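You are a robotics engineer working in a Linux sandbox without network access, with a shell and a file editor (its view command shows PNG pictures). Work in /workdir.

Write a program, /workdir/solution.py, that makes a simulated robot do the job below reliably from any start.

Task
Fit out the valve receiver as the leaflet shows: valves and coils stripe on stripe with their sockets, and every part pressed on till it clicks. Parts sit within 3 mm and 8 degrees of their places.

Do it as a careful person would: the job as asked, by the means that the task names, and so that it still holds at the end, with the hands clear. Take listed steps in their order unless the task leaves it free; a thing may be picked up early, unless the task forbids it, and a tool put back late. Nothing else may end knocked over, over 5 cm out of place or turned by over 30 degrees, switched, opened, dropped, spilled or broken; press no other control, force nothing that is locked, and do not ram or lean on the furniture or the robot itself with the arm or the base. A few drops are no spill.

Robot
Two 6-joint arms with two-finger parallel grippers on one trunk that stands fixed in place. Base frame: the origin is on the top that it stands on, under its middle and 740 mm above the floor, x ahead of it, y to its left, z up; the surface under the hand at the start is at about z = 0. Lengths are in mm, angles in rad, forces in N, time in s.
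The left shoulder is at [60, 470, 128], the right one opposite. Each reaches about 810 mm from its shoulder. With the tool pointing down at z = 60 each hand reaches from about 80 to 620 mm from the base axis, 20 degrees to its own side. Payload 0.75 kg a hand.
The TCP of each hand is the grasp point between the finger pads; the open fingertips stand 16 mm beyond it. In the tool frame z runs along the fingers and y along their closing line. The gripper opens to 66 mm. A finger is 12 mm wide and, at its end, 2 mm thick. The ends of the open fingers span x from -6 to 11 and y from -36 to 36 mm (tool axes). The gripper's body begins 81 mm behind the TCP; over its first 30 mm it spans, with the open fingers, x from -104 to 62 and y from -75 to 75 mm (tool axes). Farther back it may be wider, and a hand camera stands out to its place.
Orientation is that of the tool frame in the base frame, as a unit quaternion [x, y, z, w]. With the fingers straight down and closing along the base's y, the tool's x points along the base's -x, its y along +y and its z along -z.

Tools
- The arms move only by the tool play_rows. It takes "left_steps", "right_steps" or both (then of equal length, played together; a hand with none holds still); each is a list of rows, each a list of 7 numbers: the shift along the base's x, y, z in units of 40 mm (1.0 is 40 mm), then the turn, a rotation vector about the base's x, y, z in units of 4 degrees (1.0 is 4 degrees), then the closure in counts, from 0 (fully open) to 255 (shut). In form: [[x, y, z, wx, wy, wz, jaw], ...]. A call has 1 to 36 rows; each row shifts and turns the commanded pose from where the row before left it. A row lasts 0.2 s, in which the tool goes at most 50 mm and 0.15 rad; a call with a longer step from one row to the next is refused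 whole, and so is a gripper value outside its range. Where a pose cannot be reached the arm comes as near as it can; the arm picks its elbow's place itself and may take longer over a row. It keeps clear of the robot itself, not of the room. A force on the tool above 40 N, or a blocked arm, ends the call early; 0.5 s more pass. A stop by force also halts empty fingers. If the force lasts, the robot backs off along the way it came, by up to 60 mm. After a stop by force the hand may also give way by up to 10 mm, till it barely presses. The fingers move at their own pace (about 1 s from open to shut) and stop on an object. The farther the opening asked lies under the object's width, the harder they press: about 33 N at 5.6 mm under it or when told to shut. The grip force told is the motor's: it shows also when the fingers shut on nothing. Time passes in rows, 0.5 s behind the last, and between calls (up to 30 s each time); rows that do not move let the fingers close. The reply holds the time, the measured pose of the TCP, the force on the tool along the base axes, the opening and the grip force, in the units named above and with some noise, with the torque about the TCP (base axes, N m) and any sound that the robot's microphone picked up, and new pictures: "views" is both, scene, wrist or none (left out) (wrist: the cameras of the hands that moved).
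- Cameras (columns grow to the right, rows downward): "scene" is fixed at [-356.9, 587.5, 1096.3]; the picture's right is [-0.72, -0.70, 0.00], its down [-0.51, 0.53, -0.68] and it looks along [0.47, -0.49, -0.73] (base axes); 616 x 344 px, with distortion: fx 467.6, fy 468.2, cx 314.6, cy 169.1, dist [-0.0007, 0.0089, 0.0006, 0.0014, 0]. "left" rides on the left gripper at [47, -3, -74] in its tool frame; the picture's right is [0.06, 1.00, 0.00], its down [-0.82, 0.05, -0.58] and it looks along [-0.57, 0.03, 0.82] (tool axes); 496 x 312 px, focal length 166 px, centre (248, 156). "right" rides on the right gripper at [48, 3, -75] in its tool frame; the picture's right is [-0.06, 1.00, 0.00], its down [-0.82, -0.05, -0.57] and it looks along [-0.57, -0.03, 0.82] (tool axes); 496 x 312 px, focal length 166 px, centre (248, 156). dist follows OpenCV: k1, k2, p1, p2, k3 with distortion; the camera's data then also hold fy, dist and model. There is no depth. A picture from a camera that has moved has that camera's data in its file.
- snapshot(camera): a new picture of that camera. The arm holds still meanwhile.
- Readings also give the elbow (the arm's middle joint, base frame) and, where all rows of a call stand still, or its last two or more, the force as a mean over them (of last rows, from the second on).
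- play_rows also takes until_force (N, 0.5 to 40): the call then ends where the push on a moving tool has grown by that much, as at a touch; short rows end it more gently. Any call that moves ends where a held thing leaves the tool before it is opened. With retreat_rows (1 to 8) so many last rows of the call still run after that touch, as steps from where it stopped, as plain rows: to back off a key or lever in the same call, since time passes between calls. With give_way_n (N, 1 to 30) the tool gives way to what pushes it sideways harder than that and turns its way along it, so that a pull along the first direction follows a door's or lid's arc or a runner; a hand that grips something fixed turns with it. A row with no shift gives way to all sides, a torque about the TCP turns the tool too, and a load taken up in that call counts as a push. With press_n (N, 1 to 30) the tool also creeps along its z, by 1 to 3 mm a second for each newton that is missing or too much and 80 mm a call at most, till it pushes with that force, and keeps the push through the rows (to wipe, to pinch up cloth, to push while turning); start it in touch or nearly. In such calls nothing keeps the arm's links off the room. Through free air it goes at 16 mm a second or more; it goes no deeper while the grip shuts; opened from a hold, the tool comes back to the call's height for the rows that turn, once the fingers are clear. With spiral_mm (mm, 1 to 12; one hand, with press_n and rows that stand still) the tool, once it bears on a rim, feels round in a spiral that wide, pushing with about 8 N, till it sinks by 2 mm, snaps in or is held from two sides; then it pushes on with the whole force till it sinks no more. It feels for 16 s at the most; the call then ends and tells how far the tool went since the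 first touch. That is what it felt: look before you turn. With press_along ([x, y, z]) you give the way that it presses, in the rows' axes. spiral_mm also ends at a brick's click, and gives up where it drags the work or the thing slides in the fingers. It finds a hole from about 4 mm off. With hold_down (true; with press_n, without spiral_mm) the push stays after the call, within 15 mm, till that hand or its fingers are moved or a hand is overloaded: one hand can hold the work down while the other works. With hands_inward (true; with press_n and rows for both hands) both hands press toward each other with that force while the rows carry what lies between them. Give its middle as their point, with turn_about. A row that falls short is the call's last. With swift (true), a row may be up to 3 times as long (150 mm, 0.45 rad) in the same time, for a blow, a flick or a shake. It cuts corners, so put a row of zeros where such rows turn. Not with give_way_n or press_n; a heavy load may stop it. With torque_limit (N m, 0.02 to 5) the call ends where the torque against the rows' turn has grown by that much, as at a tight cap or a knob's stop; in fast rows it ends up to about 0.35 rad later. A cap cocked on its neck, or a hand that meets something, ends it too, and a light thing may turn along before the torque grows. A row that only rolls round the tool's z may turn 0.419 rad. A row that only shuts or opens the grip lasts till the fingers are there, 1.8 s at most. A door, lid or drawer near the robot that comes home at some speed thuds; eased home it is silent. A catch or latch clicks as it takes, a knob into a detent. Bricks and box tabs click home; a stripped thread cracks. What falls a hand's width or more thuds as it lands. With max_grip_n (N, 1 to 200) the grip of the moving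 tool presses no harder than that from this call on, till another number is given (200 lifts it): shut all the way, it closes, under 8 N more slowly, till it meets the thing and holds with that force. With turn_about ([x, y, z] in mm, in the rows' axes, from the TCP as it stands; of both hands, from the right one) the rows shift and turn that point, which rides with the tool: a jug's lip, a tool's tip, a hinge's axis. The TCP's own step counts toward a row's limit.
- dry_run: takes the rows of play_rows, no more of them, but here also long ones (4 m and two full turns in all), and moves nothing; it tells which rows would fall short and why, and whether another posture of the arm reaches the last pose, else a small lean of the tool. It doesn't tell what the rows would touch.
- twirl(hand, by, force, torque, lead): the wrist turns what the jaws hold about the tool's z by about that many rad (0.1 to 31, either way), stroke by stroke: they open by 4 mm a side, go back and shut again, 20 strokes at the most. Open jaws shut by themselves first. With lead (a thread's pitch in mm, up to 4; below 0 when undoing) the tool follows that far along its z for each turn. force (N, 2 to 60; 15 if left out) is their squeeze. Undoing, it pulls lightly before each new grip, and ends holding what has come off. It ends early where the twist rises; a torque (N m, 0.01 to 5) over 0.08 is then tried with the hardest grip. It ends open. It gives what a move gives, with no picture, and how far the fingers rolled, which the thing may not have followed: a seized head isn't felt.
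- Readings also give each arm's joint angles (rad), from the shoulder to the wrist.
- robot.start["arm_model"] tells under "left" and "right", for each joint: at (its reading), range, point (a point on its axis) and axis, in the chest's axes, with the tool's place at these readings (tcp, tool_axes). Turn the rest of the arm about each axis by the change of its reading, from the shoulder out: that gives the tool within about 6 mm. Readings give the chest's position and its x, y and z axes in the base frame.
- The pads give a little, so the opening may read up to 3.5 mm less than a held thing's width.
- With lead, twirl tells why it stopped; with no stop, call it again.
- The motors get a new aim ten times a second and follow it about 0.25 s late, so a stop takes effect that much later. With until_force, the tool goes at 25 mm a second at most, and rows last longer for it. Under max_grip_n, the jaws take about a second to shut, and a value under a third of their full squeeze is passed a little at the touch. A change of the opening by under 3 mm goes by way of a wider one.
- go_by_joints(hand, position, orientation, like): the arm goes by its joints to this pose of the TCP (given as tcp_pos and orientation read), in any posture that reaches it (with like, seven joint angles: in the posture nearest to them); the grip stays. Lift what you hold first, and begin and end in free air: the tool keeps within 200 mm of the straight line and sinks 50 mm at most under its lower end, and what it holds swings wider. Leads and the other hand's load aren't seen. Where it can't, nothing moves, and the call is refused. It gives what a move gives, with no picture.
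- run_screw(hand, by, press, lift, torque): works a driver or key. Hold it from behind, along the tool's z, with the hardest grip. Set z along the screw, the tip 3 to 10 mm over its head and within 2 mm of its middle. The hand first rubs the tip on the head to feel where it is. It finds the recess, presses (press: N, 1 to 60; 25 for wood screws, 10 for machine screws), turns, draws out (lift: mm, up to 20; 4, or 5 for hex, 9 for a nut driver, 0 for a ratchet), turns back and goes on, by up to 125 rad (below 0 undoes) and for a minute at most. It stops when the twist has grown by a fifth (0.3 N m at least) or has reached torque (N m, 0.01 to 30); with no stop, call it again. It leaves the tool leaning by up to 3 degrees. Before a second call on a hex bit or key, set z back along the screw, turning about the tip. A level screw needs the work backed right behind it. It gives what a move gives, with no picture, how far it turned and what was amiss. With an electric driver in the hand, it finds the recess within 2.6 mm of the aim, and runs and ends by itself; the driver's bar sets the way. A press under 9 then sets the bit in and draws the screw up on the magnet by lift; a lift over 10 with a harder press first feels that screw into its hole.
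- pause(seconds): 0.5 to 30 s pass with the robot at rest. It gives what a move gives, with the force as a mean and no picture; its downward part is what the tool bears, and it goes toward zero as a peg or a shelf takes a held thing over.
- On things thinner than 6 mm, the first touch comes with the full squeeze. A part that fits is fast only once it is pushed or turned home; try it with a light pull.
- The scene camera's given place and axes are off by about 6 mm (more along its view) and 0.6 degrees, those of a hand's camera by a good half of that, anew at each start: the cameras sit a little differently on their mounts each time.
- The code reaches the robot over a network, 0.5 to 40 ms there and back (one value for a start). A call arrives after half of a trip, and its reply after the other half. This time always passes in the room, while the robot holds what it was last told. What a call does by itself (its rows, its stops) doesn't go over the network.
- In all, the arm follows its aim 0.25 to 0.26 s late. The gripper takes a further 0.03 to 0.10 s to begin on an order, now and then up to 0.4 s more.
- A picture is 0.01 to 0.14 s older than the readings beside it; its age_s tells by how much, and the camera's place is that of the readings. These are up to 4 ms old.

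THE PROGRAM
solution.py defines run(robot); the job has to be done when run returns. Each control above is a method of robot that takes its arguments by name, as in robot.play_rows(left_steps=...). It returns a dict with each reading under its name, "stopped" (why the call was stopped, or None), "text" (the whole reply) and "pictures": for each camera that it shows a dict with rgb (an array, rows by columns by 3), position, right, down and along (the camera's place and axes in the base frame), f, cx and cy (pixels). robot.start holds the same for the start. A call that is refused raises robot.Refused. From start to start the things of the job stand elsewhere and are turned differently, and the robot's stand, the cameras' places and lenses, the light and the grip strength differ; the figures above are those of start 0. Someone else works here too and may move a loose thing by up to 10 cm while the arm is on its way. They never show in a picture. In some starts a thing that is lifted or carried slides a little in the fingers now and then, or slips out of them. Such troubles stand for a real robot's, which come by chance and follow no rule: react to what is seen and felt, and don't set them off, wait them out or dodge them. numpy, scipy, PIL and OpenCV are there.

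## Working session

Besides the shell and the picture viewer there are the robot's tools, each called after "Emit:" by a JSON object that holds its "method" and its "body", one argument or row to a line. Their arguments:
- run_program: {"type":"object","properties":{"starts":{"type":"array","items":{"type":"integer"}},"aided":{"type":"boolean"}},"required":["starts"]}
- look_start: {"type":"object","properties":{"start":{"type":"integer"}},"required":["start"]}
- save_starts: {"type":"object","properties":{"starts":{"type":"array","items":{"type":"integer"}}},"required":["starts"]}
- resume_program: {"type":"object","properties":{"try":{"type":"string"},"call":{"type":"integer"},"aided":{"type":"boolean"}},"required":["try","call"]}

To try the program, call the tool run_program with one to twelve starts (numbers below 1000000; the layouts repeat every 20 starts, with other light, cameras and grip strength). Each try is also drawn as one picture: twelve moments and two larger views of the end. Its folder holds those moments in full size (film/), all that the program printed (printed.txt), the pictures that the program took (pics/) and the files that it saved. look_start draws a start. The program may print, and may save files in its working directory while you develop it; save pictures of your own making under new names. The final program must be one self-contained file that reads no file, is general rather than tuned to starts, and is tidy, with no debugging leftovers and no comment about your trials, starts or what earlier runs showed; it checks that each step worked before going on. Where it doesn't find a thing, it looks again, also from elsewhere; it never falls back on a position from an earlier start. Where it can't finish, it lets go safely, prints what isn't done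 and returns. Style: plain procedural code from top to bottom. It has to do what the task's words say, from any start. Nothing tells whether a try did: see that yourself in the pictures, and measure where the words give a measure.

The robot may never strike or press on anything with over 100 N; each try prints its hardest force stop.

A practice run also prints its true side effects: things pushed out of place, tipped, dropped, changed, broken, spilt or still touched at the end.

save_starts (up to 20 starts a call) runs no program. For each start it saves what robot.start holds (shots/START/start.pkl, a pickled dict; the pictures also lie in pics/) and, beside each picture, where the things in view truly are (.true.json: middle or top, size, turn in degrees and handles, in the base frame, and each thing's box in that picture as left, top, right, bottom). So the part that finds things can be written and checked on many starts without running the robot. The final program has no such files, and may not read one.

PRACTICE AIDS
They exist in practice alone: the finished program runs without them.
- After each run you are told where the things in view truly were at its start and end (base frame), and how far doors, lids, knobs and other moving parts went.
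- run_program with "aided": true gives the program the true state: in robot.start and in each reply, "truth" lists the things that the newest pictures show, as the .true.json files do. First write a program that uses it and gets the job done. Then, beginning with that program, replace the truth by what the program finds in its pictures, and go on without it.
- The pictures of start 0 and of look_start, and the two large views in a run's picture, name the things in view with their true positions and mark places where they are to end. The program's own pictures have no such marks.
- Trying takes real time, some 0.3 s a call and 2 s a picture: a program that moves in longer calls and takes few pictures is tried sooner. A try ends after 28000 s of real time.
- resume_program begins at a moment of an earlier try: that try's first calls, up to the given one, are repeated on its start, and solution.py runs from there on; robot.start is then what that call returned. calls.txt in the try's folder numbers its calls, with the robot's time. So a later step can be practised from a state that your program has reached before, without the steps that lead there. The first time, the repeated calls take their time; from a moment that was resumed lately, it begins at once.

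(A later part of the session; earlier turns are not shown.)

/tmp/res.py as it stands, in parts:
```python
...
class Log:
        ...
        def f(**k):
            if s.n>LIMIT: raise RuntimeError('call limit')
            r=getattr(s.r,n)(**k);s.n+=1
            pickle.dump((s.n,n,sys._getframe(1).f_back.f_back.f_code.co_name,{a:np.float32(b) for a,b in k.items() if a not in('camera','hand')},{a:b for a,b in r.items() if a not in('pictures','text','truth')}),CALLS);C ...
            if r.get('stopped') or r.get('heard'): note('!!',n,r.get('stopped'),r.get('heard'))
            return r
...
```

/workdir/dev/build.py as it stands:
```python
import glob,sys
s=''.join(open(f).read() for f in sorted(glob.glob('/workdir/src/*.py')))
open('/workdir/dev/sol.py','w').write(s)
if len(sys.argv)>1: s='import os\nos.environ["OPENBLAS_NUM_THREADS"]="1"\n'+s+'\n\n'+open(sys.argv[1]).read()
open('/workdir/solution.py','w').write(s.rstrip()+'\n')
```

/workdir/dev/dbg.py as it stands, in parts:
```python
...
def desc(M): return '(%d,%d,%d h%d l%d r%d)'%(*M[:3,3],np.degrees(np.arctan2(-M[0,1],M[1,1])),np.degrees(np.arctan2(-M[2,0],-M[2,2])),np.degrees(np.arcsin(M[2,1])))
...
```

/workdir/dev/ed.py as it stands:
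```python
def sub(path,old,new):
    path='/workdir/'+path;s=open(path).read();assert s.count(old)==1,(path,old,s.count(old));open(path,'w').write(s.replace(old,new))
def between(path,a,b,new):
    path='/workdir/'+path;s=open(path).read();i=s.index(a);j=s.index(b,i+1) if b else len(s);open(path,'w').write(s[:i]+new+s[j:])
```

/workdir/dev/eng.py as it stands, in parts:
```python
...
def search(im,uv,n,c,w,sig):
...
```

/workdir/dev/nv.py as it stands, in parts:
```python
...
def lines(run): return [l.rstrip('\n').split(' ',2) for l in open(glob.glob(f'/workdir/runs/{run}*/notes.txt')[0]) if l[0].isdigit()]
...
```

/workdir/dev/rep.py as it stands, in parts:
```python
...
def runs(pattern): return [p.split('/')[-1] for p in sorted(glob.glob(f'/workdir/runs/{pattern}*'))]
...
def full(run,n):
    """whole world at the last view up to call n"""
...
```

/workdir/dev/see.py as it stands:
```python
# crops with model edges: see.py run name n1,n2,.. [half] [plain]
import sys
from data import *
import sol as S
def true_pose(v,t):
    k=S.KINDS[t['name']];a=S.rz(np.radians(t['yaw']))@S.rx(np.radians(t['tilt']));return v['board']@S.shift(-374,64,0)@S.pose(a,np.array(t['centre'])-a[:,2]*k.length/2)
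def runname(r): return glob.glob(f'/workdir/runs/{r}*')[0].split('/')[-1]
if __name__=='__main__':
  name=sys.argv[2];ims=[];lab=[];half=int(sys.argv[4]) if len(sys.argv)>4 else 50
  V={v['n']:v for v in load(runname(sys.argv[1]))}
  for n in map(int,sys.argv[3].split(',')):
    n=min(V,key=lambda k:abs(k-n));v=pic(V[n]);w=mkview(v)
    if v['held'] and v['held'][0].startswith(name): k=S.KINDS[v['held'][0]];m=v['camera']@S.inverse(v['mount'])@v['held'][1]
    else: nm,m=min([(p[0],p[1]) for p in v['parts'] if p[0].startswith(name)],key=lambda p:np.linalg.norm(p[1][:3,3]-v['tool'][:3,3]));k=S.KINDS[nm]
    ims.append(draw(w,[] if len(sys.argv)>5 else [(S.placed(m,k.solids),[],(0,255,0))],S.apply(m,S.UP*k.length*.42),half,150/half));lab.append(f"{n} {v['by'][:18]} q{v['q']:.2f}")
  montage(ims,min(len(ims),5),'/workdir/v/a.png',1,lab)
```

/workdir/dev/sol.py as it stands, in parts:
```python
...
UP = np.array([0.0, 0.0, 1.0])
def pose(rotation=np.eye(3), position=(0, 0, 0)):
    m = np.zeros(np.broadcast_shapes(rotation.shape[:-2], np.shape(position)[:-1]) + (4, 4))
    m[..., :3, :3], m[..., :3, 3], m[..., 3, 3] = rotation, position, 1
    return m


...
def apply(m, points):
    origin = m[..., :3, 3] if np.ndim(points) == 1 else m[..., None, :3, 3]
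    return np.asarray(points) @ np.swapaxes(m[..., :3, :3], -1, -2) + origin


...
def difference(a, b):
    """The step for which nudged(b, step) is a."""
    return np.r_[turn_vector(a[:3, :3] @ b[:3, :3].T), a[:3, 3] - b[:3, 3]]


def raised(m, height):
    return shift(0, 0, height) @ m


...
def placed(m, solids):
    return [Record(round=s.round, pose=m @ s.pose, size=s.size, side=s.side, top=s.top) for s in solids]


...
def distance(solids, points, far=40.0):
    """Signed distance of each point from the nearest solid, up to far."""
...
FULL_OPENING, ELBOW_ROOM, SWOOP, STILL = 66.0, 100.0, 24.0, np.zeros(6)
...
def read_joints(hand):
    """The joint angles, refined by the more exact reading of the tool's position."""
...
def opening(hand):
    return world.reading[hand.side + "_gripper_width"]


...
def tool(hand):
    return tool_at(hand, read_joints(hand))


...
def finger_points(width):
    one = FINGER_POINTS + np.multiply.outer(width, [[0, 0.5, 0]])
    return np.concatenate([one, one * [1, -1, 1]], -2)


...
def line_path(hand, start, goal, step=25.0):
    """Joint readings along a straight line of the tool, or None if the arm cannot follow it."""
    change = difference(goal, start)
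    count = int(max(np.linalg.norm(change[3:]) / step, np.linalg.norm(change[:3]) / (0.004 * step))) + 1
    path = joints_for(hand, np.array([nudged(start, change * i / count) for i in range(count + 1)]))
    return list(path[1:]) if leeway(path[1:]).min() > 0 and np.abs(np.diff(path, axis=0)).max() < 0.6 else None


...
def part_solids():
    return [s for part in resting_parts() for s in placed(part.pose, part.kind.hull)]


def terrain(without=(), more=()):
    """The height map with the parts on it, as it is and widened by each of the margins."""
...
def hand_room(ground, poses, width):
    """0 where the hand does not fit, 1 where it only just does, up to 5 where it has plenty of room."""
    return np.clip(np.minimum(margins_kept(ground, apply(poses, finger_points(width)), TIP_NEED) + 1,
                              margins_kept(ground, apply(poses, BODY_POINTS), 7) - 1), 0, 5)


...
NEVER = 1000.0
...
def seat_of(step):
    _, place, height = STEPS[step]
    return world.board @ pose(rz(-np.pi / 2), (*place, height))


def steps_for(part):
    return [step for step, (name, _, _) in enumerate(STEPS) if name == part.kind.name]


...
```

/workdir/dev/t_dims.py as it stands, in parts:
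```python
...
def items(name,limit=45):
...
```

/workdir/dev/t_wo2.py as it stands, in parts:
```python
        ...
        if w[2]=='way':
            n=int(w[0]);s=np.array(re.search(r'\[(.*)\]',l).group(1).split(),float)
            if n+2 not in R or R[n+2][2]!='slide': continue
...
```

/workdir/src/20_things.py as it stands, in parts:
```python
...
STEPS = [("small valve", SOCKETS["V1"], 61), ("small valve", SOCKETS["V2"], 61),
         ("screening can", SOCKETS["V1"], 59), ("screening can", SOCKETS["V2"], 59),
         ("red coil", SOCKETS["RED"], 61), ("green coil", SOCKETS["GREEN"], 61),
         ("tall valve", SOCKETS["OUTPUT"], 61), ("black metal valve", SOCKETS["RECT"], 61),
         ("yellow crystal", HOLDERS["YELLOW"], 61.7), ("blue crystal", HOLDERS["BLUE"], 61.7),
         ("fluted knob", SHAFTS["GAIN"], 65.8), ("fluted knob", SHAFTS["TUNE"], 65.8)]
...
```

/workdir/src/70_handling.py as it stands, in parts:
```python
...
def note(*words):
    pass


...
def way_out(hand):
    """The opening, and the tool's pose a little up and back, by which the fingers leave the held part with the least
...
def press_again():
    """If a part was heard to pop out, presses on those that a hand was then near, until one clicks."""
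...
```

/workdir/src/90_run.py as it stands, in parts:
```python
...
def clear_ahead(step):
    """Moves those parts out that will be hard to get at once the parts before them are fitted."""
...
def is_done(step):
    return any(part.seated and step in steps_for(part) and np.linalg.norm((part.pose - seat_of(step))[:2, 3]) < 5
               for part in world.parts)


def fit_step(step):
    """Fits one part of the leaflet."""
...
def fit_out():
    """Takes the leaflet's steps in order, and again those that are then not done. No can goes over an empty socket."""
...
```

```bash
cd /workdir; cat > /tmp/e.py <<'E'
import sys;sys.path.insert(0,'/workdir/dev')
from ed import *
between('src/70_handling.py','def way_out(hand):','def leave_seated','''def way_out(hand):
    """The opening, and the tool's pose a little up or back, by which the fingers leave the held part with the least
    risk of hooking it or of brushing a neighbour. They may stray upwards on the way."""
    ground, m, options = terrain(), tool(hand), []
    own = [s for stray in (0, 5, 10) for s in placed(raised(hand.held.pose, -stray), hand.held.kind.hull)]
    for back, up in ((0, 20), (12, 20), (24, 20), (36, 20), (36, 10), (36, 0)):
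        step = back * np.cross(UP, m[:3, 1]) + up * UP
        path = pose(position=np.vstack([np.linspace(0, step, 9), np.linspace(step, step + 72 * UP, 13)])) @ m
        for width in np.minimum(opening(hand) + np.array([0, 4, 8, 13, 19, 26]), FULL_OPENING):
            points = apply(path, finger_points(width)).reshape(-1, 3)
            own_gap, gap = (distance(some, points).reshape(len(path), -1).min(1) for some in (own, part_solids()))
            cramped = hand_room(ground, raised(path, (up - 20) / 3), width) < 2
            risk = 40 * np.exp(-own_gap / 2.5) + 80 * np.exp(-gap / 4) + 20 * cramped
            cost = risk.mean() + 0.02 * (back - up) + NEVER * (line_path(hand, m, path[8]) is None)
            options.append((cost, width, path[8]))
    return min(options, key=lambda option: option[0])[1:]


''')
E
python3 /tmp/e.py; python3 dev/build.py dev/dbg.py; cd dev; cat > t_out2.py <<'E'
from rep import *
from nv import lines
import re,time
want=sys.argv[1].split(',')
for run in sum([runs(p) for p in sys.argv[2:]],[]):
    L=lines(run);out=[];kind=''
    for n,t,s in L:
        if s.startswith('choice'): kind=s[7:]
        if not s.startswith('way out') or not any(kind.startswith(k) for k in want): continue
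        n=int(n);ow=float(s.split()[2]);ostep=np.array(re.search(r'\[(.*)\]',s).group(1).split(),float)
        w=full(run,n);hand=[h for h in w.hands.values() if h.held][0];p=hand.held
        m=S.tool(hand);q=m@hand.grip
        seats=[S.seat_of(k) for k in S.steps_for(p)];seat=min(seats,key=lambda s:np.linalg.norm(s[:3,3]-q[:3,3]))
        p.pose=S.pose(q[:3,:3],seat[:3,3]);t0=time.time()
        width,away=S.way_out(hand);step=S.difference(away,m)[3:];t0=time.time()-t0
        def clear(width,step):
            r=[]
            for dz in (0,10):
                path=S.pose(position=np.vstack([np.linspace(0,dz*S.UP,5),np.linspace(0,step,18)+dz*S.UP,np.linspace(step,step+90*S.UP,30)]))@m
                pts=S.apply(path,S.finger_points(width)).reshape(-1,3)
                r.append((S.distance(S.part_solids(),pts).min(),S.distance(S.placed(p.pose,p.kind.hull),pts).min()))
            return '(n%.0f o%.1f)'%tuple(np.min(r,0))
        out.append('%s %s w%.0f b%.0f%s>w%.0f b%.0f u%.0f%s'%(p.kind.name[:5],' '.join(desc(m).replace(',',' ').split()[2:5]),ow,np.hypot(*ostep[:2]),clear(ow,ostep),width,np.hypot(*step[:2]),step[2],clear(width,step)))
    print(run[:3]+run[9:],' | '.join(out),'%.1fs'%t0)
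E
python3 t_out2.py red 037 038 039 2>&1 | head -30
```

```text
037503 red c 104 h0 l53 w40 b36(n7 o3.5)>w44 b36 u20(n6 o5.5) 0.2s
037507 red c 137 h0 l34 w41 b36(n9 o3.8)>w41 b36 u20(n9 o3.8) 0.2s
037510 red c 98 h1 l52 w40 b36(n7 o4.8)>w40 b36 u20(n7 o4.8) 0.2s
037515 red c 91 h-1 l53 w44 b36(n6 o4.6)>w44 b36 u20(n6 o4.7) 0.2s
037516 red c 107 h0 l53 w43 b36(n8 o5.7)>w43 b36 u20(n8 o5.7) 0.2s
037518 red c 92 h0 l52 w44 b36(n5 o6.5)>w44 b36 u20(n5 o6.5) 0.2s
038500 red c 135 h15 l22 w36 b36(n4 o0.1)>w36 b36 u20(n4 o0.1) 0.2s
038501 red c 136 h13 l24 w37 b36(n7 o0.6)>w41 b36 u20(n5 o2.4) 0.1s
038502 red c 135 h13 l22 w36 b36(n6 o0.7)>w40 b36 u20(n4 o2.6) 0.2s
038504 red c 101 h0 l68 w44 b24(n9 o6.2)>w44 b24 u20(n9 o6.2) 0.2s
038505 red c 92 h-3 l53 w39 b36(n7 o4.0)>w43 b36 u20(n6 o6.0) 0.2s
038506 red c 89 h0 l51 w44 b36(n6 o6.5)>w44 b36 u20(n6 o6.5) 0.2s
038508 red c 135 h14 l34 w36 b36(n6 o1.0)>w40 b36 u20(n5 o3.0) 0.2s
038511 red c 92 h-1 l53 w40 b36(n8 o4.2)>w44 b36 u20(n6 o6.2) 0.2s
039509 red c 92 h2 l52 w40 b36(n7 o4.8)>w40 b36 u20(n7 o4.8) 0.2s
039512 red c 137 h0 l30 w40 b36(n9 o3.3)>w44 b36 u20(n7 o5.3) 0.1s
039513 red c 87 h-1 l52 w43 b36(n6 o6.2)>w43 b36 u20(n6 o6.3) 0.2s
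039514 red c 137 h1 l34 w40 b36(n9 o3.3)>w44 b36 u20(n8 o5.3) 0.1s
039517 red c 138 h13 l33 w37 b36(n7 o1.1)>w41 b36 u20(n6 o3.1) 0.2s
039519 red c 136 h13 l33 w36 b36(n8 o0.8)>w40 b36 u20(n6 o2.8) 0.2s
039523 red c 137 h28 l26 w37 b36(n-0 o0.1)>w37 b36 u20(n-0 o0.1) 0.2s
039535 red c 95 h-1 l53 w39 b36(n8 o4.0)>w43 b36 u20(n6 o6.0) 0.2s
```

```bash
cd /workdir/dev; cat > /tmp/t.py <<'E'
import sys;sys.path.insert(0,'/workdir/dev')
from rep import *
from sol import *
for run,n in(('038_start500',275),('039_start519',307)):
    w=full(run,n);hand=[h for h in w.hands.values() if h.held][0];p=hand.held
    m=tool(hand);q=m@hand.grip;seat=seat_of(4);p.pose=pose(q[:3,:3],seat[:3,3]);ground=terrain()
    own = [s for stray in (0, 5, 10) for s in placed(raised(hand.held.pose, -stray), hand.held.kind.hull)]
    print(run,read_joints(hand).round(2),m[:3,3])
    for back, up in ((0, 20),(24, 20), (36, 20), (36, 10), (36, 0),(48,10)):
        step = back * np.cross(UP, m[:3, 1]) + up * UP
        path = pose(position=np.vstack([np.linspace(0, step, 9), np.linspace(step, step + 72 * UP, 13)])) @ m
        o=[]
        for width in np.minimum(opening(hand) + np.array([0, 4, 8]), FULL_OPENING):
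            points = apply(path, finger_points(width)).reshape(-1, 3)
            own_gap, gap = (distance(some, points).reshape(len(path), -1).min(1) for some in (own, part_solids()))
            cramped = hand_room(ground, raised(path, (up - 20) / 3), width) < 2
            o.append('w%.0f own %.1f(%.1f) nb %.1f(%.1f) cr %.1f'%(width,(40*np.exp(-own_gap/2.5)).mean(),own_gap.min(),(80*np.exp(-gap/4)).mean(),gap.min(),20*cramped.mean()))
        print(back,up,line_path(hand,m,path[8]) is None,*o,sep=' | ')
E
python3 /tmp/t.py 2>&1 | head -20
```

```text
038_start500 [ 1.   0.6  1.  -0.3  1.2  0.7] [421.  -10.1 135.3]
0 | 20 | False | w36 own 19.5(-0.6) nb 7.2(3.9) cr 3.6 | w40 own 9.7(1.4) nb 11.1(2.5) cr 3.6 | w44 own 4.5(3.4) nb 16.8(1.6) cr 9.1
24 | 20 | False | w36 own 10.1(-0.4) nb 5.6(3.9) cr 0.9 | w40 own 5.1(1.6) nb 8.6(2.5) cr 4.5 | w44 own 2.4(3.5) nb 12.7(1.5) cr 6.4
36 | 20 | False | w36 own 6.7(0.2) nb 5.1(3.9) cr 0.9 | w40 own 3.4(1.9) nb 7.9(2.5) cr 4.5 | w44 own 1.6(3.7) nb 11.7(1.5) cr 4.5
36 | 10 | False | w36 own 6.1(0.2) nb 5.9(3.9) cr 3.6 | w40 own 3.1(2.2) nb 9.2(2.5) cr 5.5 | w44 own 1.5(4.2) nb 13.8(1.5) cr 6.4
36 | 0 | False | w36 own 6.3(0.1) nb 8.2(3.9) cr 7.3 | w40 own 3.1(2.1) nb 13.0(2.5) cr 9.1 | w44 own 1.4(4.1) nb 20.2(1.5) cr 9.1
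48 | 10 | False | w36 own 4.5(0.7) nb 5.0(3.9) cr 2.7 | w40 own 2.4(2.1) nb 7.5(2.5) cr 4.5 | w44 own 1.1(4.1) nb 10.9(1.5) cr 5.5
039_start519 [ 1.   0.6  1.1 -0.5  1.   1. ] [431.2 -14.9 136.5]
0 | 20 | False | w36 own 12.2(0.8) nb 3.7(7.5) cr 1.8 | w40 own 5.7(2.7) nb 5.7(6.2) cr 1.8 | w44 own 2.6(4.7) nb 8.7(4.6) cr 6.4
24 | 20 | False | w36 own 8.8(0.7) nb 2.5(7.5) cr 1.8 | w40 own 4.2(2.7) nb 3.9(6.2) cr 1.8 | w44 own 1.9(4.7) nb 6.1(4.6) cr 3.6
36 | 20 | False | w36 own 6.1(1.0) nb 2.1(7.5) cr 1.8 | w40 own 2.9(2.8) nb 3.3(6.2) cr 1.8 | w44 own 1.3(4.7) nb 5.2(4.6) cr 3.6
36 | 10 | False | w36 own 6.2(0.7) nb 2.4(7.5) cr 1.8 | w40 own 2.9(2.7) nb 3.8(6.2) cr 1.8 | w44 own 1.3(4.7) nb 6.0(4.6) cr 4.5
36 | 0 | False | w36 own 5.0(1.4) nb 3.3(7.5) cr 4.5 | w40 own 2.4(3.4) nb 5.0(6.2) cr 5.5 | w44 own 1.1(5.4) nb 7.8(4.6) cr 6.4
48 | 10 | False | w36 own 4.6(1.0) nb 1.9(7.5) cr 1.8 | w40 own 2.2(2.8) nb 2.9(6.2) cr 1.8 | w44 own 1.0(4.7) nb 4.6(4.6) cr 3.6
```

```bash
cd /workdir; grep -n "def see_part" -A26 src/45_fitting.py; cd dev; cat > /tmp/t.py <<'E'
import glob,collections,numpy as np
out=collections.defaultdict(list)
for f in sorted(glob.glob('/workdir/runs/0[23]*/notes.txt')):
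    if int(f.split('/')[-2][:3])<22: continue
    for l in open(f):
        w=l.split()
        if len(w)<4: continue
        if w[2]=='choice': kind=' '.join(w[3:5])
        if w[2]=='promise': p=float(w[3])
        if w[2]=='left' and w[3].startswith('['): out[kind].append((p,f.split('/')[-2][:3]+':'+f.split('start')[1].split('/')[0]))
for k,v in out.items(): print(k,len(v),sorted(v)[:4])
E
python3 /tmp/t.py | head
```

```text
161:def see_part(part, view):
162-    """Refines the pose of a resting part by one more view. Tells whether the view shows it there."""
163-    m, promise = best_fit(part, [view], [judge(part, part.pose, [view], reaches)
164-                                         for reaches in ((4, 3, 2, 1.5), (10, 7, 5, 3, 2, 1.5))])
165-    if 0.15 < promise < (0.62 if part.kind.turn_step == 90 else 0.4):
166-        m, promise = wider_fit(part, [view], (m, promise))
167-    note("promise", promise)
168-    if promise < 0.36:
169-        return False
170-    moved = np.linalg.norm(apply(m, UP * part.kind.length / 2) - middle_of(part))
171-    part.ends *= m[:3, 2] @ part.pose[:3, 2] > 0.9
172-    part.pose, part.views = m, [view] if moved > 4 else part.views[-2:] + [view]
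173-    part.pose, part.promise = best_fit(part, part.views, [judge(part, m, part.views, (2, 1.5))])
174-    if part.ends < 0.4:
175-        tell_ends(part, [view], [view])
176-    if part.kind.stripe:
177-        part.evidence *= moved < (5 if lies(m) else 12)
178-        look_for_stripe(part, part.pose, view, surroundings(part))
179-        square_to_stripe(part)
180-    return True
181-
182-
183-def swing_shows(hand, view):
184-    """Whether the view tells how far the held part has swung: not on a crystal's face, nor on a part seen end on."""
185-    kind = hand.held.kind
186-    sight_line = unit(apply(hand.grip, UP * kind.length / 2) - view.mount[:3, 3])
187-    return kind.turn_step < 90 and (abs(sight_line @ hand.grip[:3, 2]) < 0.945 or kind.length < kind.widest)
small valve 125 [(0.51, '023:59'), (0.51, '039:535'), (0.54, '023:70'), (0.54, '025:67')]
screening can 125 [(0.49, '023:57'), (0.49, '039:535'), (0.51, '039:517'), (0.51, '039:523')]
red coil 63 [(-0.2, '039:519'), (0.61, '039:517'), (0.62, '038:502'), (0.62, '038:505')]
green coil 63 [(0.29, '023:70'), (0.45, '037:510'), (0.47, '024:79'), (0.5, '023:72')]
tall valve 62 [(0.34, '024:61'), (0.39, '025:81'), (0.41, '038:505'), (0.42, '024:79')]
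black metal 62 [(0.56, '023:70'), (0.58, '025:81'), (0.59, '023:69'), (0.59, '037:518')]
yellow crystal 63 [(0.0, '023:69'), (0.0, '026:105'), (0.0, '030:107'), (0.0, '036:415')]
blue crystal 64 [(0.0, '026:103'), (0.0, '030:100'), (0.0, '030:270'), (0.0, '038:500')]
fluted knob 126 [(-0.01, '025:60'), (0.0, '022:53'), (0.0, '023:72'), (0.0, '024:62')]
```

```bash
cd /workdir; cat > /tmp/e.py <<'E'
import sys;sys.path.insert(0,'/workdir/dev')
from ed import *
between('src/70_handling.py','def way_out(hand):','def leave_seated','''def way_out(hand):
    """The opening, and the tool's pose a little up and back, by which the fingers leave the held part with the least
    risk of hooking it or of brushing a neighbour."""
    ground, m, options = terrain(), tool(hand), []
    own, others = placed(hand.held.pose, hand.held.kind.hull), part_solids()
    widths = max(opening(hand), hand.held.kind.widest + 7) + np.array([0, 4, 8, 13, 19, 26])
    for back in (0, 12, 24, 36, 48):
        step = back * np.cross(UP, m[:3, 1]) + (20 if back < 48 else 14) * UP
        path = pose(position=np.vstack([np.linspace(0, step, 9), np.linspace(step, step + 72 * UP, 13)])) @ m
        for width in np.minimum(widths, FULL_OPENING):
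            points = apply(path, finger_points(width)).reshape(-1, 3)
            own_gap, gap = (distance(solids, points).reshape(len(path), -1).min(1) for solids in (own, others))
            risk = 30 * np.exp(-own_gap / 2.5) + 80 * np.exp(-gap / 4) + 20 * (hand_room(ground, path, width) < 2)
            options.append((risk.mean() + 0.02 * back + NEVER * (line_path(hand, m, path[8]) is None), width, path[8]))
    return min(options, key=lambda option: option[0])[1:]


''')
between('src/90_run.py','def fit_out():','def run(given','''def fit_out():
    """Takes the leaflet's steps in order. One that comes undone is next again, and one that fails is tried once more
    after the others. No can goes over an empty socket."""
    failures = [0] * len(STEPS)
    for _ in range(3 * len(STEPS)):
        undone = [step for step in range(len(STEPS)) if not is_done(step)]
        due = [step for step in undone if failures[step] < 2
               and all(STEPS[earlier][1] != STEPS[step][1] for earlier in undone if earlier < step)]
        if not due:
            return
        step = min(due, key=failures.__getitem__)
        clear_ahead(step)
        note("STEP", step, STEPS[step][0])
        fit_step(step)
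        failures[step] += not is_done(step)
        press_again()


''')
E
python3 /tmp/e.py; python3 dev/build.py dev/dbg.py; cd dev; python3 t_out2.py red,tall,black,blue,flu,green 039_start519 039_start523 038_start500 038_start502 037_start510 037_start518 2>&1 | tr '|' '\n' | cut -c1-90 | head -48
```

```text
039519 red c 136 h13 l33 w36 b36(n8 o0.8)>w40 b48 u14(n6 o3.0) 
 green 110 h14 l23 w40 b36(n3 o4.6)>w40 b36 u20(n3 o4.7) 
 tall  138 h-1 l22 w61 b0(n14 o7.6)>w64 b0 u20(n13 o9.2) 
 black 143 h32 l26 w56 b0(n22 o14.2)>w59 b0 u20(n21 o16.0) 
 blue  90 h0 l61 w38 b0(n18 o8.7)>w40 b0 u20(n17 o9.7) 
 flute 83 h-60 l18 w60 b0(n31 o14.6)>w63 b0 u20(n31 o16.2) 
 flute 86 h14 l21 w61 b0(n28 o15.0)>w63 b0 u20(n28 o15.8) 0.1s
039523 red c 137 h28 l26 w37 b36(n-0 o0.1)>w40 b36 u20(n-0 o1.8) 
 green 96 h30 l22 w61 b12(n13 o13.5)>w66 b12 u20(n13 o16.1) 
 tall  94 h39 l40 w58 b24(n14 o9.5)>w59 b24 u20(n13 o10.4) 
 black 131 h21 l19 w49 b12(n16 o11.1)>w53 b12 u20(n14 o12.9) 
 blue  92 h0 l73 w39 b0(n19 o8.9)>w40 b0 u20(n18 o9.7) 
 flute 89 h-60 l11 w60 b0(n20 o15.0)>w63 b0 u20(n20 o16.4) 
 flute 86 h15 l20 w60 b0(n29 o15.1)>w63 b0 u20(n28 o16.5) 0.1s
038500 red c 135 h15 l22 w36 b36(n4 o0.1)>w40 b36 u20(n3 o1.6) 
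 green 93 h28 l21 w61 b12(n16 o13.6)>w66 b12 u20(n16 o16.3) 
 tall  95 h14 l41 w65 b24(n16 o12.2)>w64 b24 u20(n16 o12.1) 
 black 145 h0 l21 w43 b0(n18 o8.6)>w48 b0 u20(n16 o11.2) 
 blue  99 h0 l74 w40 b0(n19 o9.1)>w40 b0 u20(n19 o9.4) 
 flute 86 h-61 l22 w61 b0(n28 o15.5)>w63 b0 u20(n28 o16.5) 
 flute 87 h-46 l43 w47 b0(n4 o8.2)>w45 b0 u20(n4 o7.1) 0.2s
038502 red c 135 h13 l22 w36 b36(n6 o0.7)>w40 b36 u20(n4 o2.7) 
 green 92 h15 l21 w63 b0(n26 o13.1)>w66 b0 u20(n26 o14.7) 
 tall  138 h0 l23 w60 b0(n14 o7.3)>w59 b0 u20(n14 o7.0) 
 black 129 h29 l20 w56 b0(n20 o13.8)>w53 b0 u20(n20 o12.5) 
 blue  101 h0 l68 w40 b0(n19 o9.4)>w40 b0 u20(n18 o9.7) 
 flute 88 h-61 l19 w61 b0(n30 o14.3)>w63 b0 u20(n30 o15.4) 
 flute 79 h-30 l54 w46 b24(n13 o7.2)>w45 b24 u20(n13 o6.8) 0.2s
037510 red c 98 h1 l52 w40 b36(n7 o4.8)>w40 b48 u14(n7 o4.9) 
 green 116 h0 l82 w61 b0(n31 o13.8)>w66 b0 u20(n31 o16.2) 
 tall  137 h-30 l24 w55 b0(n8 o4.1)>w59 b0 u20(n6 o6.4) 
 black 132 h17 l21 w50 b12(n14 o11.5)>w48 b12 u20(n15 o10.5) 
 blue  95 h0 l62 w40 b0(n18 o9.3)>w40 b0 u20(n17 o9.6) 
 flute 87 h-59 l21 w62 b0(n31 o15.9)>w63 b0 u20(n31 o16.6) 
 flute 85 h-44 l40 w46 b12(n4 o7.3)>w50 b12 u20(n4 o9.2) 0.2s
037518 red c 92 h0 l52 w44 b36(n5 o6.5)>w44 b48 u14(n4 o6.6) 
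 green 100 h0 l22 w61 b0(n28 o12.6)>w66 b0 u20(n28 o15.3) 
 tall  137 h15 l20 w66 b12(n14 o8.7)>w66 b12 u20(n14 o8.7) 
 black 129 h30 l24 w57 b0(n19 o14.6)>w53 b0 u20(n21 o12.9) 
 blue  99 h0 l52 w38 b0(n18 o8.5)>w40 b0 u20(n17 o9.5) 
 flute 86 h-60 l21 w61 b0(n30 o14.0)>w63 b0 u20(n30 o15.0) 
 flute 85 h0 l20 w60 b0(n27 o14.2)>w63 b0 u20(n26 o15.6) 0.1s
```

```bash
cd /workdir; cd dev; cat fake.py | cut -c1-260; cat t_ahead.py | cut -c1-220 | head -30; cat lay.py | cut -c1-200| head -20
```

```text
# kinematic stand-in for the robot, to catch coding errors: renders with cast()
import sys,pickle,types,os,numpy as np,cv2,json
sys.path.insert(0,'/workdir/dev');import lay
s=int(sys.argv[1]);os.makedirs('/tmp/fake',exist_ok=True);os.chdir('/tmp/fake');os.system('rm -f views*.pkl')
S=types.ModuleType('S');exec(compile(open('/workdir/solution.py').read(),'solution.py','exec'),S.__dict__)
from scipy.spatial.transform import Rotation as Ro
st=pickle.load(open(f'/workdir/shots/{s}/start.pkl','rb'))
class Fake:
    Refused=KeyboardInterrupt
    def __init__(f):
        f.t=0;f.M={h:S.pose(Ro.from_quat(st[h+'_orientation']).as_matrix(),st[h+'_tcp_pos']) for h in S.SHOULDERS};f.w={h:66. for h in f.M};f.held={h:None for h in f.M}
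        f.mount={h:S.inverse(f.M[h])@S.pose(Ro.from_matrix(np.c_[p['right'],p['down'],p['along']]).as_matrix(),p['position']) for h in f.M for p in [st['pictures'][h]]}
        f.P=[]
        for t in lay.things(s):
            if t['name'] in S.KINDS:
                k=S.KINDS[t['name']];a=S.rz(np.radians(t['yaw']+90*(t['name']=='tall valve')))@S.rx(np.radians(t['tilt']));f.P.append([k,S.pose(a,np.array(t['centre'])-a[:,2]*k.length/2)])
        f.start=f.read();f.start['pictures']={h:dict(st['pictures'][h],rgb=f.render(h)) for h in f.M};f.start['pictures']['scene']=st['pictures']['scene']
    def render(f,h):
        c=f.M[h]@f.mount[h];px=np.stack(np.meshgrid(np.arange(496.),np.arange(312.)),-1).reshape(-1,2)
        so=S.placed(S.shift(374,-64,0),S.receiver_solids())+S.placed(S.shift(565,-64,0),S.LEAFLET)+S.TABLE+[x for k,m in f.P for x in S.placed(m,k.solids+([S.box(-1.7,1.7,-k.stripe-.4,-k.stripe+1,14.5,28.5,(200,200,190))] if k.stripe else []))]
        im=S.cast(so,c[:3,3],S.rays_of(c,px))[2].reshape(312,496,3);im[S.finger_mask(f.mount[h],f.w[h],0)>0]=30
        return cv2.GaussianBlur(im,(0,0),.7).astype(np.uint8)
    def read(f):
        r=dict(time=f.t,stopped=None,text='')
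        for h,M in f.M.items():
            q=S.backward(h,M)*([-1,1,1,-1,1,-1] if h=='left' else 1)
            r.update({h+'_tcp_pos':M[:3,3].copy(),h+'_orientation':Ro.from_matrix(M[:3,:3]).as_quat(),h+'_gripper_width':f.w[h],h+'_ft_force':[0.,0.,0.],h+'_grasp_force':33.,h+'_joint angles':[q[0],q[1],0,*q[2:]]})
        r['truth']=[dict(name=k.name,centre=list(S.apply(m,S.UP*k.length/2).round()),yaw=round(np.degrees(np.arctan2(m[0,2],-m[1,2]) if m[2,2]<.7 else np.arctan2(m[1,0],m[0,0]))),tilt=round(np.degrees(np.arccos(min(m[2,2],1))))) for k,m in f.P]
        return r
    def snapshot(f,camera): return dict(pictures={camera:dict(rgb=f.render(camera))},truth=f.read()['truth'],stopped=None)
    def play_rows(f,left_steps=None,right_steps=None,turn_about=None,**k):
        heard=None
        for h,rows in(('left',left_steps),('right',right_steps)):
            if rows is None: continue
            assert 1<=len(rows)<=36
            for r in np.array(rows):
                assert np.linalg.norm(r[:3])<=1.25 and np.linalg.norm(r[3:6])*4<=8.6,r
                f.t+=.2;f.M[h]=S.nudged(f.M[h],np.r_[np.radians(r[3:6]*4),r[:3]*40]);w=66*(1-r[6]/255)
                if f.held[h] and w>f.w[h]: f.held[h]=None
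                if not f.held[h] and w<1:
                    for p in f.P:
                        c=S.apply(S.inverse(p[1])@f.M[h],S.PAD)
                        if np.hypot(*c[:2])<14 and 0<c[2]<p[0].length: f.held[h]=(p,S.inverse(f.M[h])@p[1]);f.w[h]=min(p[0].holds,key=lambda x:abs(x[0]-c[2]))[1]-1
                if f.held[h]:
                    p=f.held[h][0];p[1]=f.M[h]@f.held[h][1]
                    for n,xy,z in S.STEPS:
                        if n==p[0].name and np.hypot(*(p[1][:2,3]-xy-[374,-64]))<4 and p[1][2,3]<z:
                            f.M[h][2,3]+=z-p[1][2,3];p[1][2,3]=z;heard='snap'
                else: f.w[h]=w
        f.t+=.5;r=f.read()
        if heard: r['heard']=heard
        return r
if __name__=="__main__": S.run(Fake())
# t_ahead.py run n name step
from rep import *
w=full(sys.argv[1],int(sys.argv[2]));step=int(sys.argv[4])
for part in named(sys.argv[3]):
    last=S.steps_for(part)[-1];print(part.kind.name,S.middle_of(part),part.pose[:3,2],'stripe',np.degrees(part.stripe))
    fitted=[s for k in range(step,last) for s in S.placed(S.seat_of(k),S.KINDS[S.STEPS[k][0]].hull)]
    later=S.terrain([o for o in S.loose_parts() if S.steps_for(o)[-1]<=last],fitted);g=S.grasp_set(part.kind);H=list(w.hands.values())
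    for nm,gr in (('now',S.terrain([part])),('later',later),('bare',S.terrain(w.parts))):
        a=S.access_cost(H,gr,part.kind,part.pose@g.poses,S.passing_width(part.kind,part.pose,g.width));print(nm,'access',a.min((1,2)))
    plan=S.make_plan(part,S.seat_of(last),S.terrain([part],fitted))
    for nm,gr,fit in (('now',S.terrain([part]),False),('later',later,True),('bare',S.terrain(w.parts),False)):
        c=S.choose_grasp(part,plan,gr,fit);print(nm,round(c.cost,1),c.hand.side,desc(part.pose@c.approach),S.apply(c.grasp,S.PAD)[2].round(1),c.passing)
    print('by_resting',plan.by_resting.min(),'fitting',plan.fitting.min(),'rests',len(plan.rests))
import json,numpy as np
NAMES=('small valve','tall valve','black metal valve','red coil','green coil','blue crystal','yellow crystal','screening can','fluted knob')
def things(s):
    th={}
    for c in ['scene','left','right']:
        for t in json.load(open(f'/workdir/shots/{s}/pics/000_{c}.true.json'))['things']:
            th[(t['name'],tuple(t['centre']))]=t
    return list(th.values())
if __name__=='__main__':
  for s in range(20):
    T=things(s)
    print(s,' '.join('%s(%d,%d,%d|%d,%d)'%({'small valve':'sv','tall valve':'tv','black metal valve':'bv','red coil':'rc','green coil':'gc','blue crystal':'bx','yellow crystal':'yx','screening can':'c
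  for s in range(20):
    print(s,[(t['name'],t['centre'],t.get('top_z')) for t in things(s) if t['name'] not in NAMES and 'chassis' not in t['name'] and 'board' not in t['name']])
```

```bash
cd /workdir; ls; wc -l src/*.py
```

```text
bak
dev
pics
runs
shots
solution.py
src
src_v1
start0
v
   227 src/10_geometry.py
   137 src/20_things.py
   221 src/30_arms.py
   244 src/40_cameras.py
   103 src/43_colours.py
   226 src/45_fitting.py
   160 src/50_travel.py
    73 src/55_survey.py
   196 src/57_finding.py
   124 src/58_room.py
   181 src/60_planning.py
   394 src/70_handling.py
   167 src/90_run.py
  2453 total
```

```bash
cd /workdir; cat src/90_run.py
```

```text
# ---------------------------------------------------------------- the job

STUCK = 70.0


def seat_of(step):
    _, place, height = STEPS[step]
    return world.board @ pose(rz(-np.pi / 2), (*place, height))


def steps_for(part):
    return [step for step, (name, _, _) in enumerate(STEPS) if name == part.kind.name]


def loose_parts():
    return [part for part in world.parts if not part.seated and not part.lost]


def carry_on(hand, plan, may_fit):
    """Brings the held part to its seat or, failing that, to a resting place."""
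    part = hand.held
    if abs(wrap(part.stripe - plan.stripe)) > 0.2:
        plan = make_plan(part, plan.seat, plan.ground)
    for _ in range(5):
        target = choose_target(hand, plan, may_fit and (stripe_seen(part) or not part.kind.stripe))
        note("target", target.cost, target.fits, target.pose[:3, 3], target.pose[:3, 2])
        if target.cost >= NEVER:
            break
        if target.fits:
            press_home(hand, terrain(), plan.seat)
            may_fit = False
        elif not put_down(hand, terrain(), target.pose):
            plan.resting[np.linalg.norm(plan.rests[:, :3, 3] - target.pose[:3, 3], axis=1) < 1] += 20
        if not hand.held or check_grip(hand) is None:
            return
    lay_aside(hand)


def move_part(part, plan, may_fit):
    """Picks the part up once, and fits it or puts it down where it is better placed."""
    choice = choose_grasp(part, plan, terrain([part]), may_fit)
    hand = choice.hand
    note("choice", part.kind.name, choice.cost, hand.side, part.pose @ choice.approach, apply(choice.grasp, PAD)[2])
    park(other_hand(hand), terrain())
    if look_before(hand, terrain(), part.pose @ choice.approach):
        if not still_there(part, hand):
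            return
        if may_fit and abs(wrap(part.stripe - plan.stripe)) > 0.2 and part.second_thoughts < 3:
            part.second_thoughts += 1
            return
        part.second_thoughts = 0
        if pick_up(part, choice):
            part.failures = []
            return carry_on(hand, plan, may_fit)
    part.failures.append((hand.side, choice.grasp))


def clear_ahead(step):
    """Moves those parts out that will be hard to get at once the parts before them are fitted."""
    for _ in range(5):
        find_lost()
        urgent, blocked = [], []
        for part in loose_parts():
            last = steps_for(part)[-1]
            fitted = [s for k in range(step, last) for s in placed(seat_of(k), KINDS[STEPS[k][0]].hull)]
            later = terrain([other for other in loose_parts() if steps_for(other)[-1] <= last], fitted)
            grasps = grasp_set(part.kind)
            if not fitted or access_cost(list(world.hands.values()), later, part.kind, part.pose @ grasps.poses,
                                         passing_width(part.kind, part.pose, grasps.width)).min() < 4:
                continue
            plan = make_plan(part, seat_of(last), terrain([part], fitted))
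            cost = choose_grasp(part, plan, terrain([part]), False).cost
            later_cost = choose_grasp(part, plan, later, True).cost
            if cost < min(later_cost - 3, NEVER):
                urgent.append((cost, part, plan))
            elif later_cost > STUCK:
                blocked.append((part, plan, choose_grasp(part, plan, terrain([part]), True).cost))
        note("early", len(urgent), len(blocked))
        cost, part, plan = min(urgent, key=lambda option: option[0], default=(NEVER, None, None))
        if part and (cost < STUCK or not make_room(part, plan, cost)):
            move_part(part, plan, False)
        elif not part and not any(make_room(*option) for option in blocked):
            return


def make_room(part, plan, cost):
    """Moves a neighbour away if that makes the part much easier to take. Tells whether there was one."""
    place = part.pose[:3, 3]
    near = [other for other in loose_parts() if other is not part and np.linalg.norm(other.pose[:3, 3] - place) < 190]
    near.sort(key=lambda other: np.linalg.norm(other.pose[:3, 3] - place))
    for group in [[other] for other in near] + [near]:
        if choose_grasp(part, plan, terrain([part] + group), True).cost < min(cost - 14, STUCK):
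            for other in group:
                ground = terrain([other], [cone(place[0], place[1], 0, 100, 90, 90)])
                other_plan = make_plan(other, seat_of(steps_for(other)[-1]), ground)
                if choose_grasp(other, other_plan, terrain([other]), False).cost < STUCK:
                    note("make room")
                    move_part(other, other_plan, False)
                    return True
    return False


def is_done(step):
    return any(part.seated and step in steps_for(part) and np.linalg.norm((part.pose - seat_of(step))[:2, 3]) < 5
               for part in world.parts)


def fit_step(step):
    """Fits one part of the leaflet."""
    setbacks = 0
    for _ in range(24):
        if is_done(step) or setbacks > 4:
            return
        find_lost()
        for part in loose_parts():
            square_to_stripe(part)
        options = [(choose_grasp(part, plan, plan.ground, True).cost, part, plan) for part in loose_parts()
                   if step in steps_for(part) for plan in [make_plan(part, seat_of(step), terrain([part]))]]
        cost, part, plan = min(options, key=lambda option: option[0], default=(NEVER, None, None))
        if part is None:
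            setbacks += 2
            search_everywhere()
        elif cost > 30 and make_room(part, plan, cost):
            continue
        elif cost < NEVER and len(part.failures) < 4:
            move_part(part, plan, True)
        elif part.trusted or part.failures:
            setbacks += 1
            drag_out(part)
        else:
            setbacks += 1
            part.lost = True


def fit_out():
    """Takes the leaflet's steps in order. One that comes undone is next again, and one that fails is tried once more
    after the others. No can goes over an empty socket."""
    failures = [0] * len(STEPS)
    for _ in range(3 * len(STEPS)):
        undone = [step for step in range(len(STEPS)) if not is_done(step)]
        due = [step for step in undone if failures[step] < 2
               and all(STEPS[earlier][1] != STEPS[step][1] for earlier in undone if earlier < step)]
        if not due:
            return
        step = min(due, key=failures.__getitem__)
        clear_ahead(step)
        note("STEP", step, STEPS[step][0])
        fit_step(step)
        failures[step] += not is_done(step)
        press_again()


def run(given_robot):
    global robot
    robot = given_robot
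    take_reply(robot.start)
    try:
        if get_to_know_the_place():
            fit_out()
    except (robot.Refused, ValueError) as trouble:
        print("Stopped early:", trouble)
    for hand in world.hands.values():
        if hand.held:
            lay_aside(hand)
        park(hand, terrain())
    undone = [name for step, (name, _, _) in enumerate(STEPS) if not is_done(step)]
    print("Not fitted: " + ", ".join(undone) if undone else "Every part is pressed home.")
```

```bash
cd /workdir; python3 dev/build.py dev/dbg.py; cd dev; time python3 fake.py 1 2>&1 | tail -5 | cut -c1-200
```

```text
Every part is pressed home.
real 137 cpu 161 calls 498 views 112 seated 12
real	2m17.634s
user	2m40.324s
sys	0m0.728s
```

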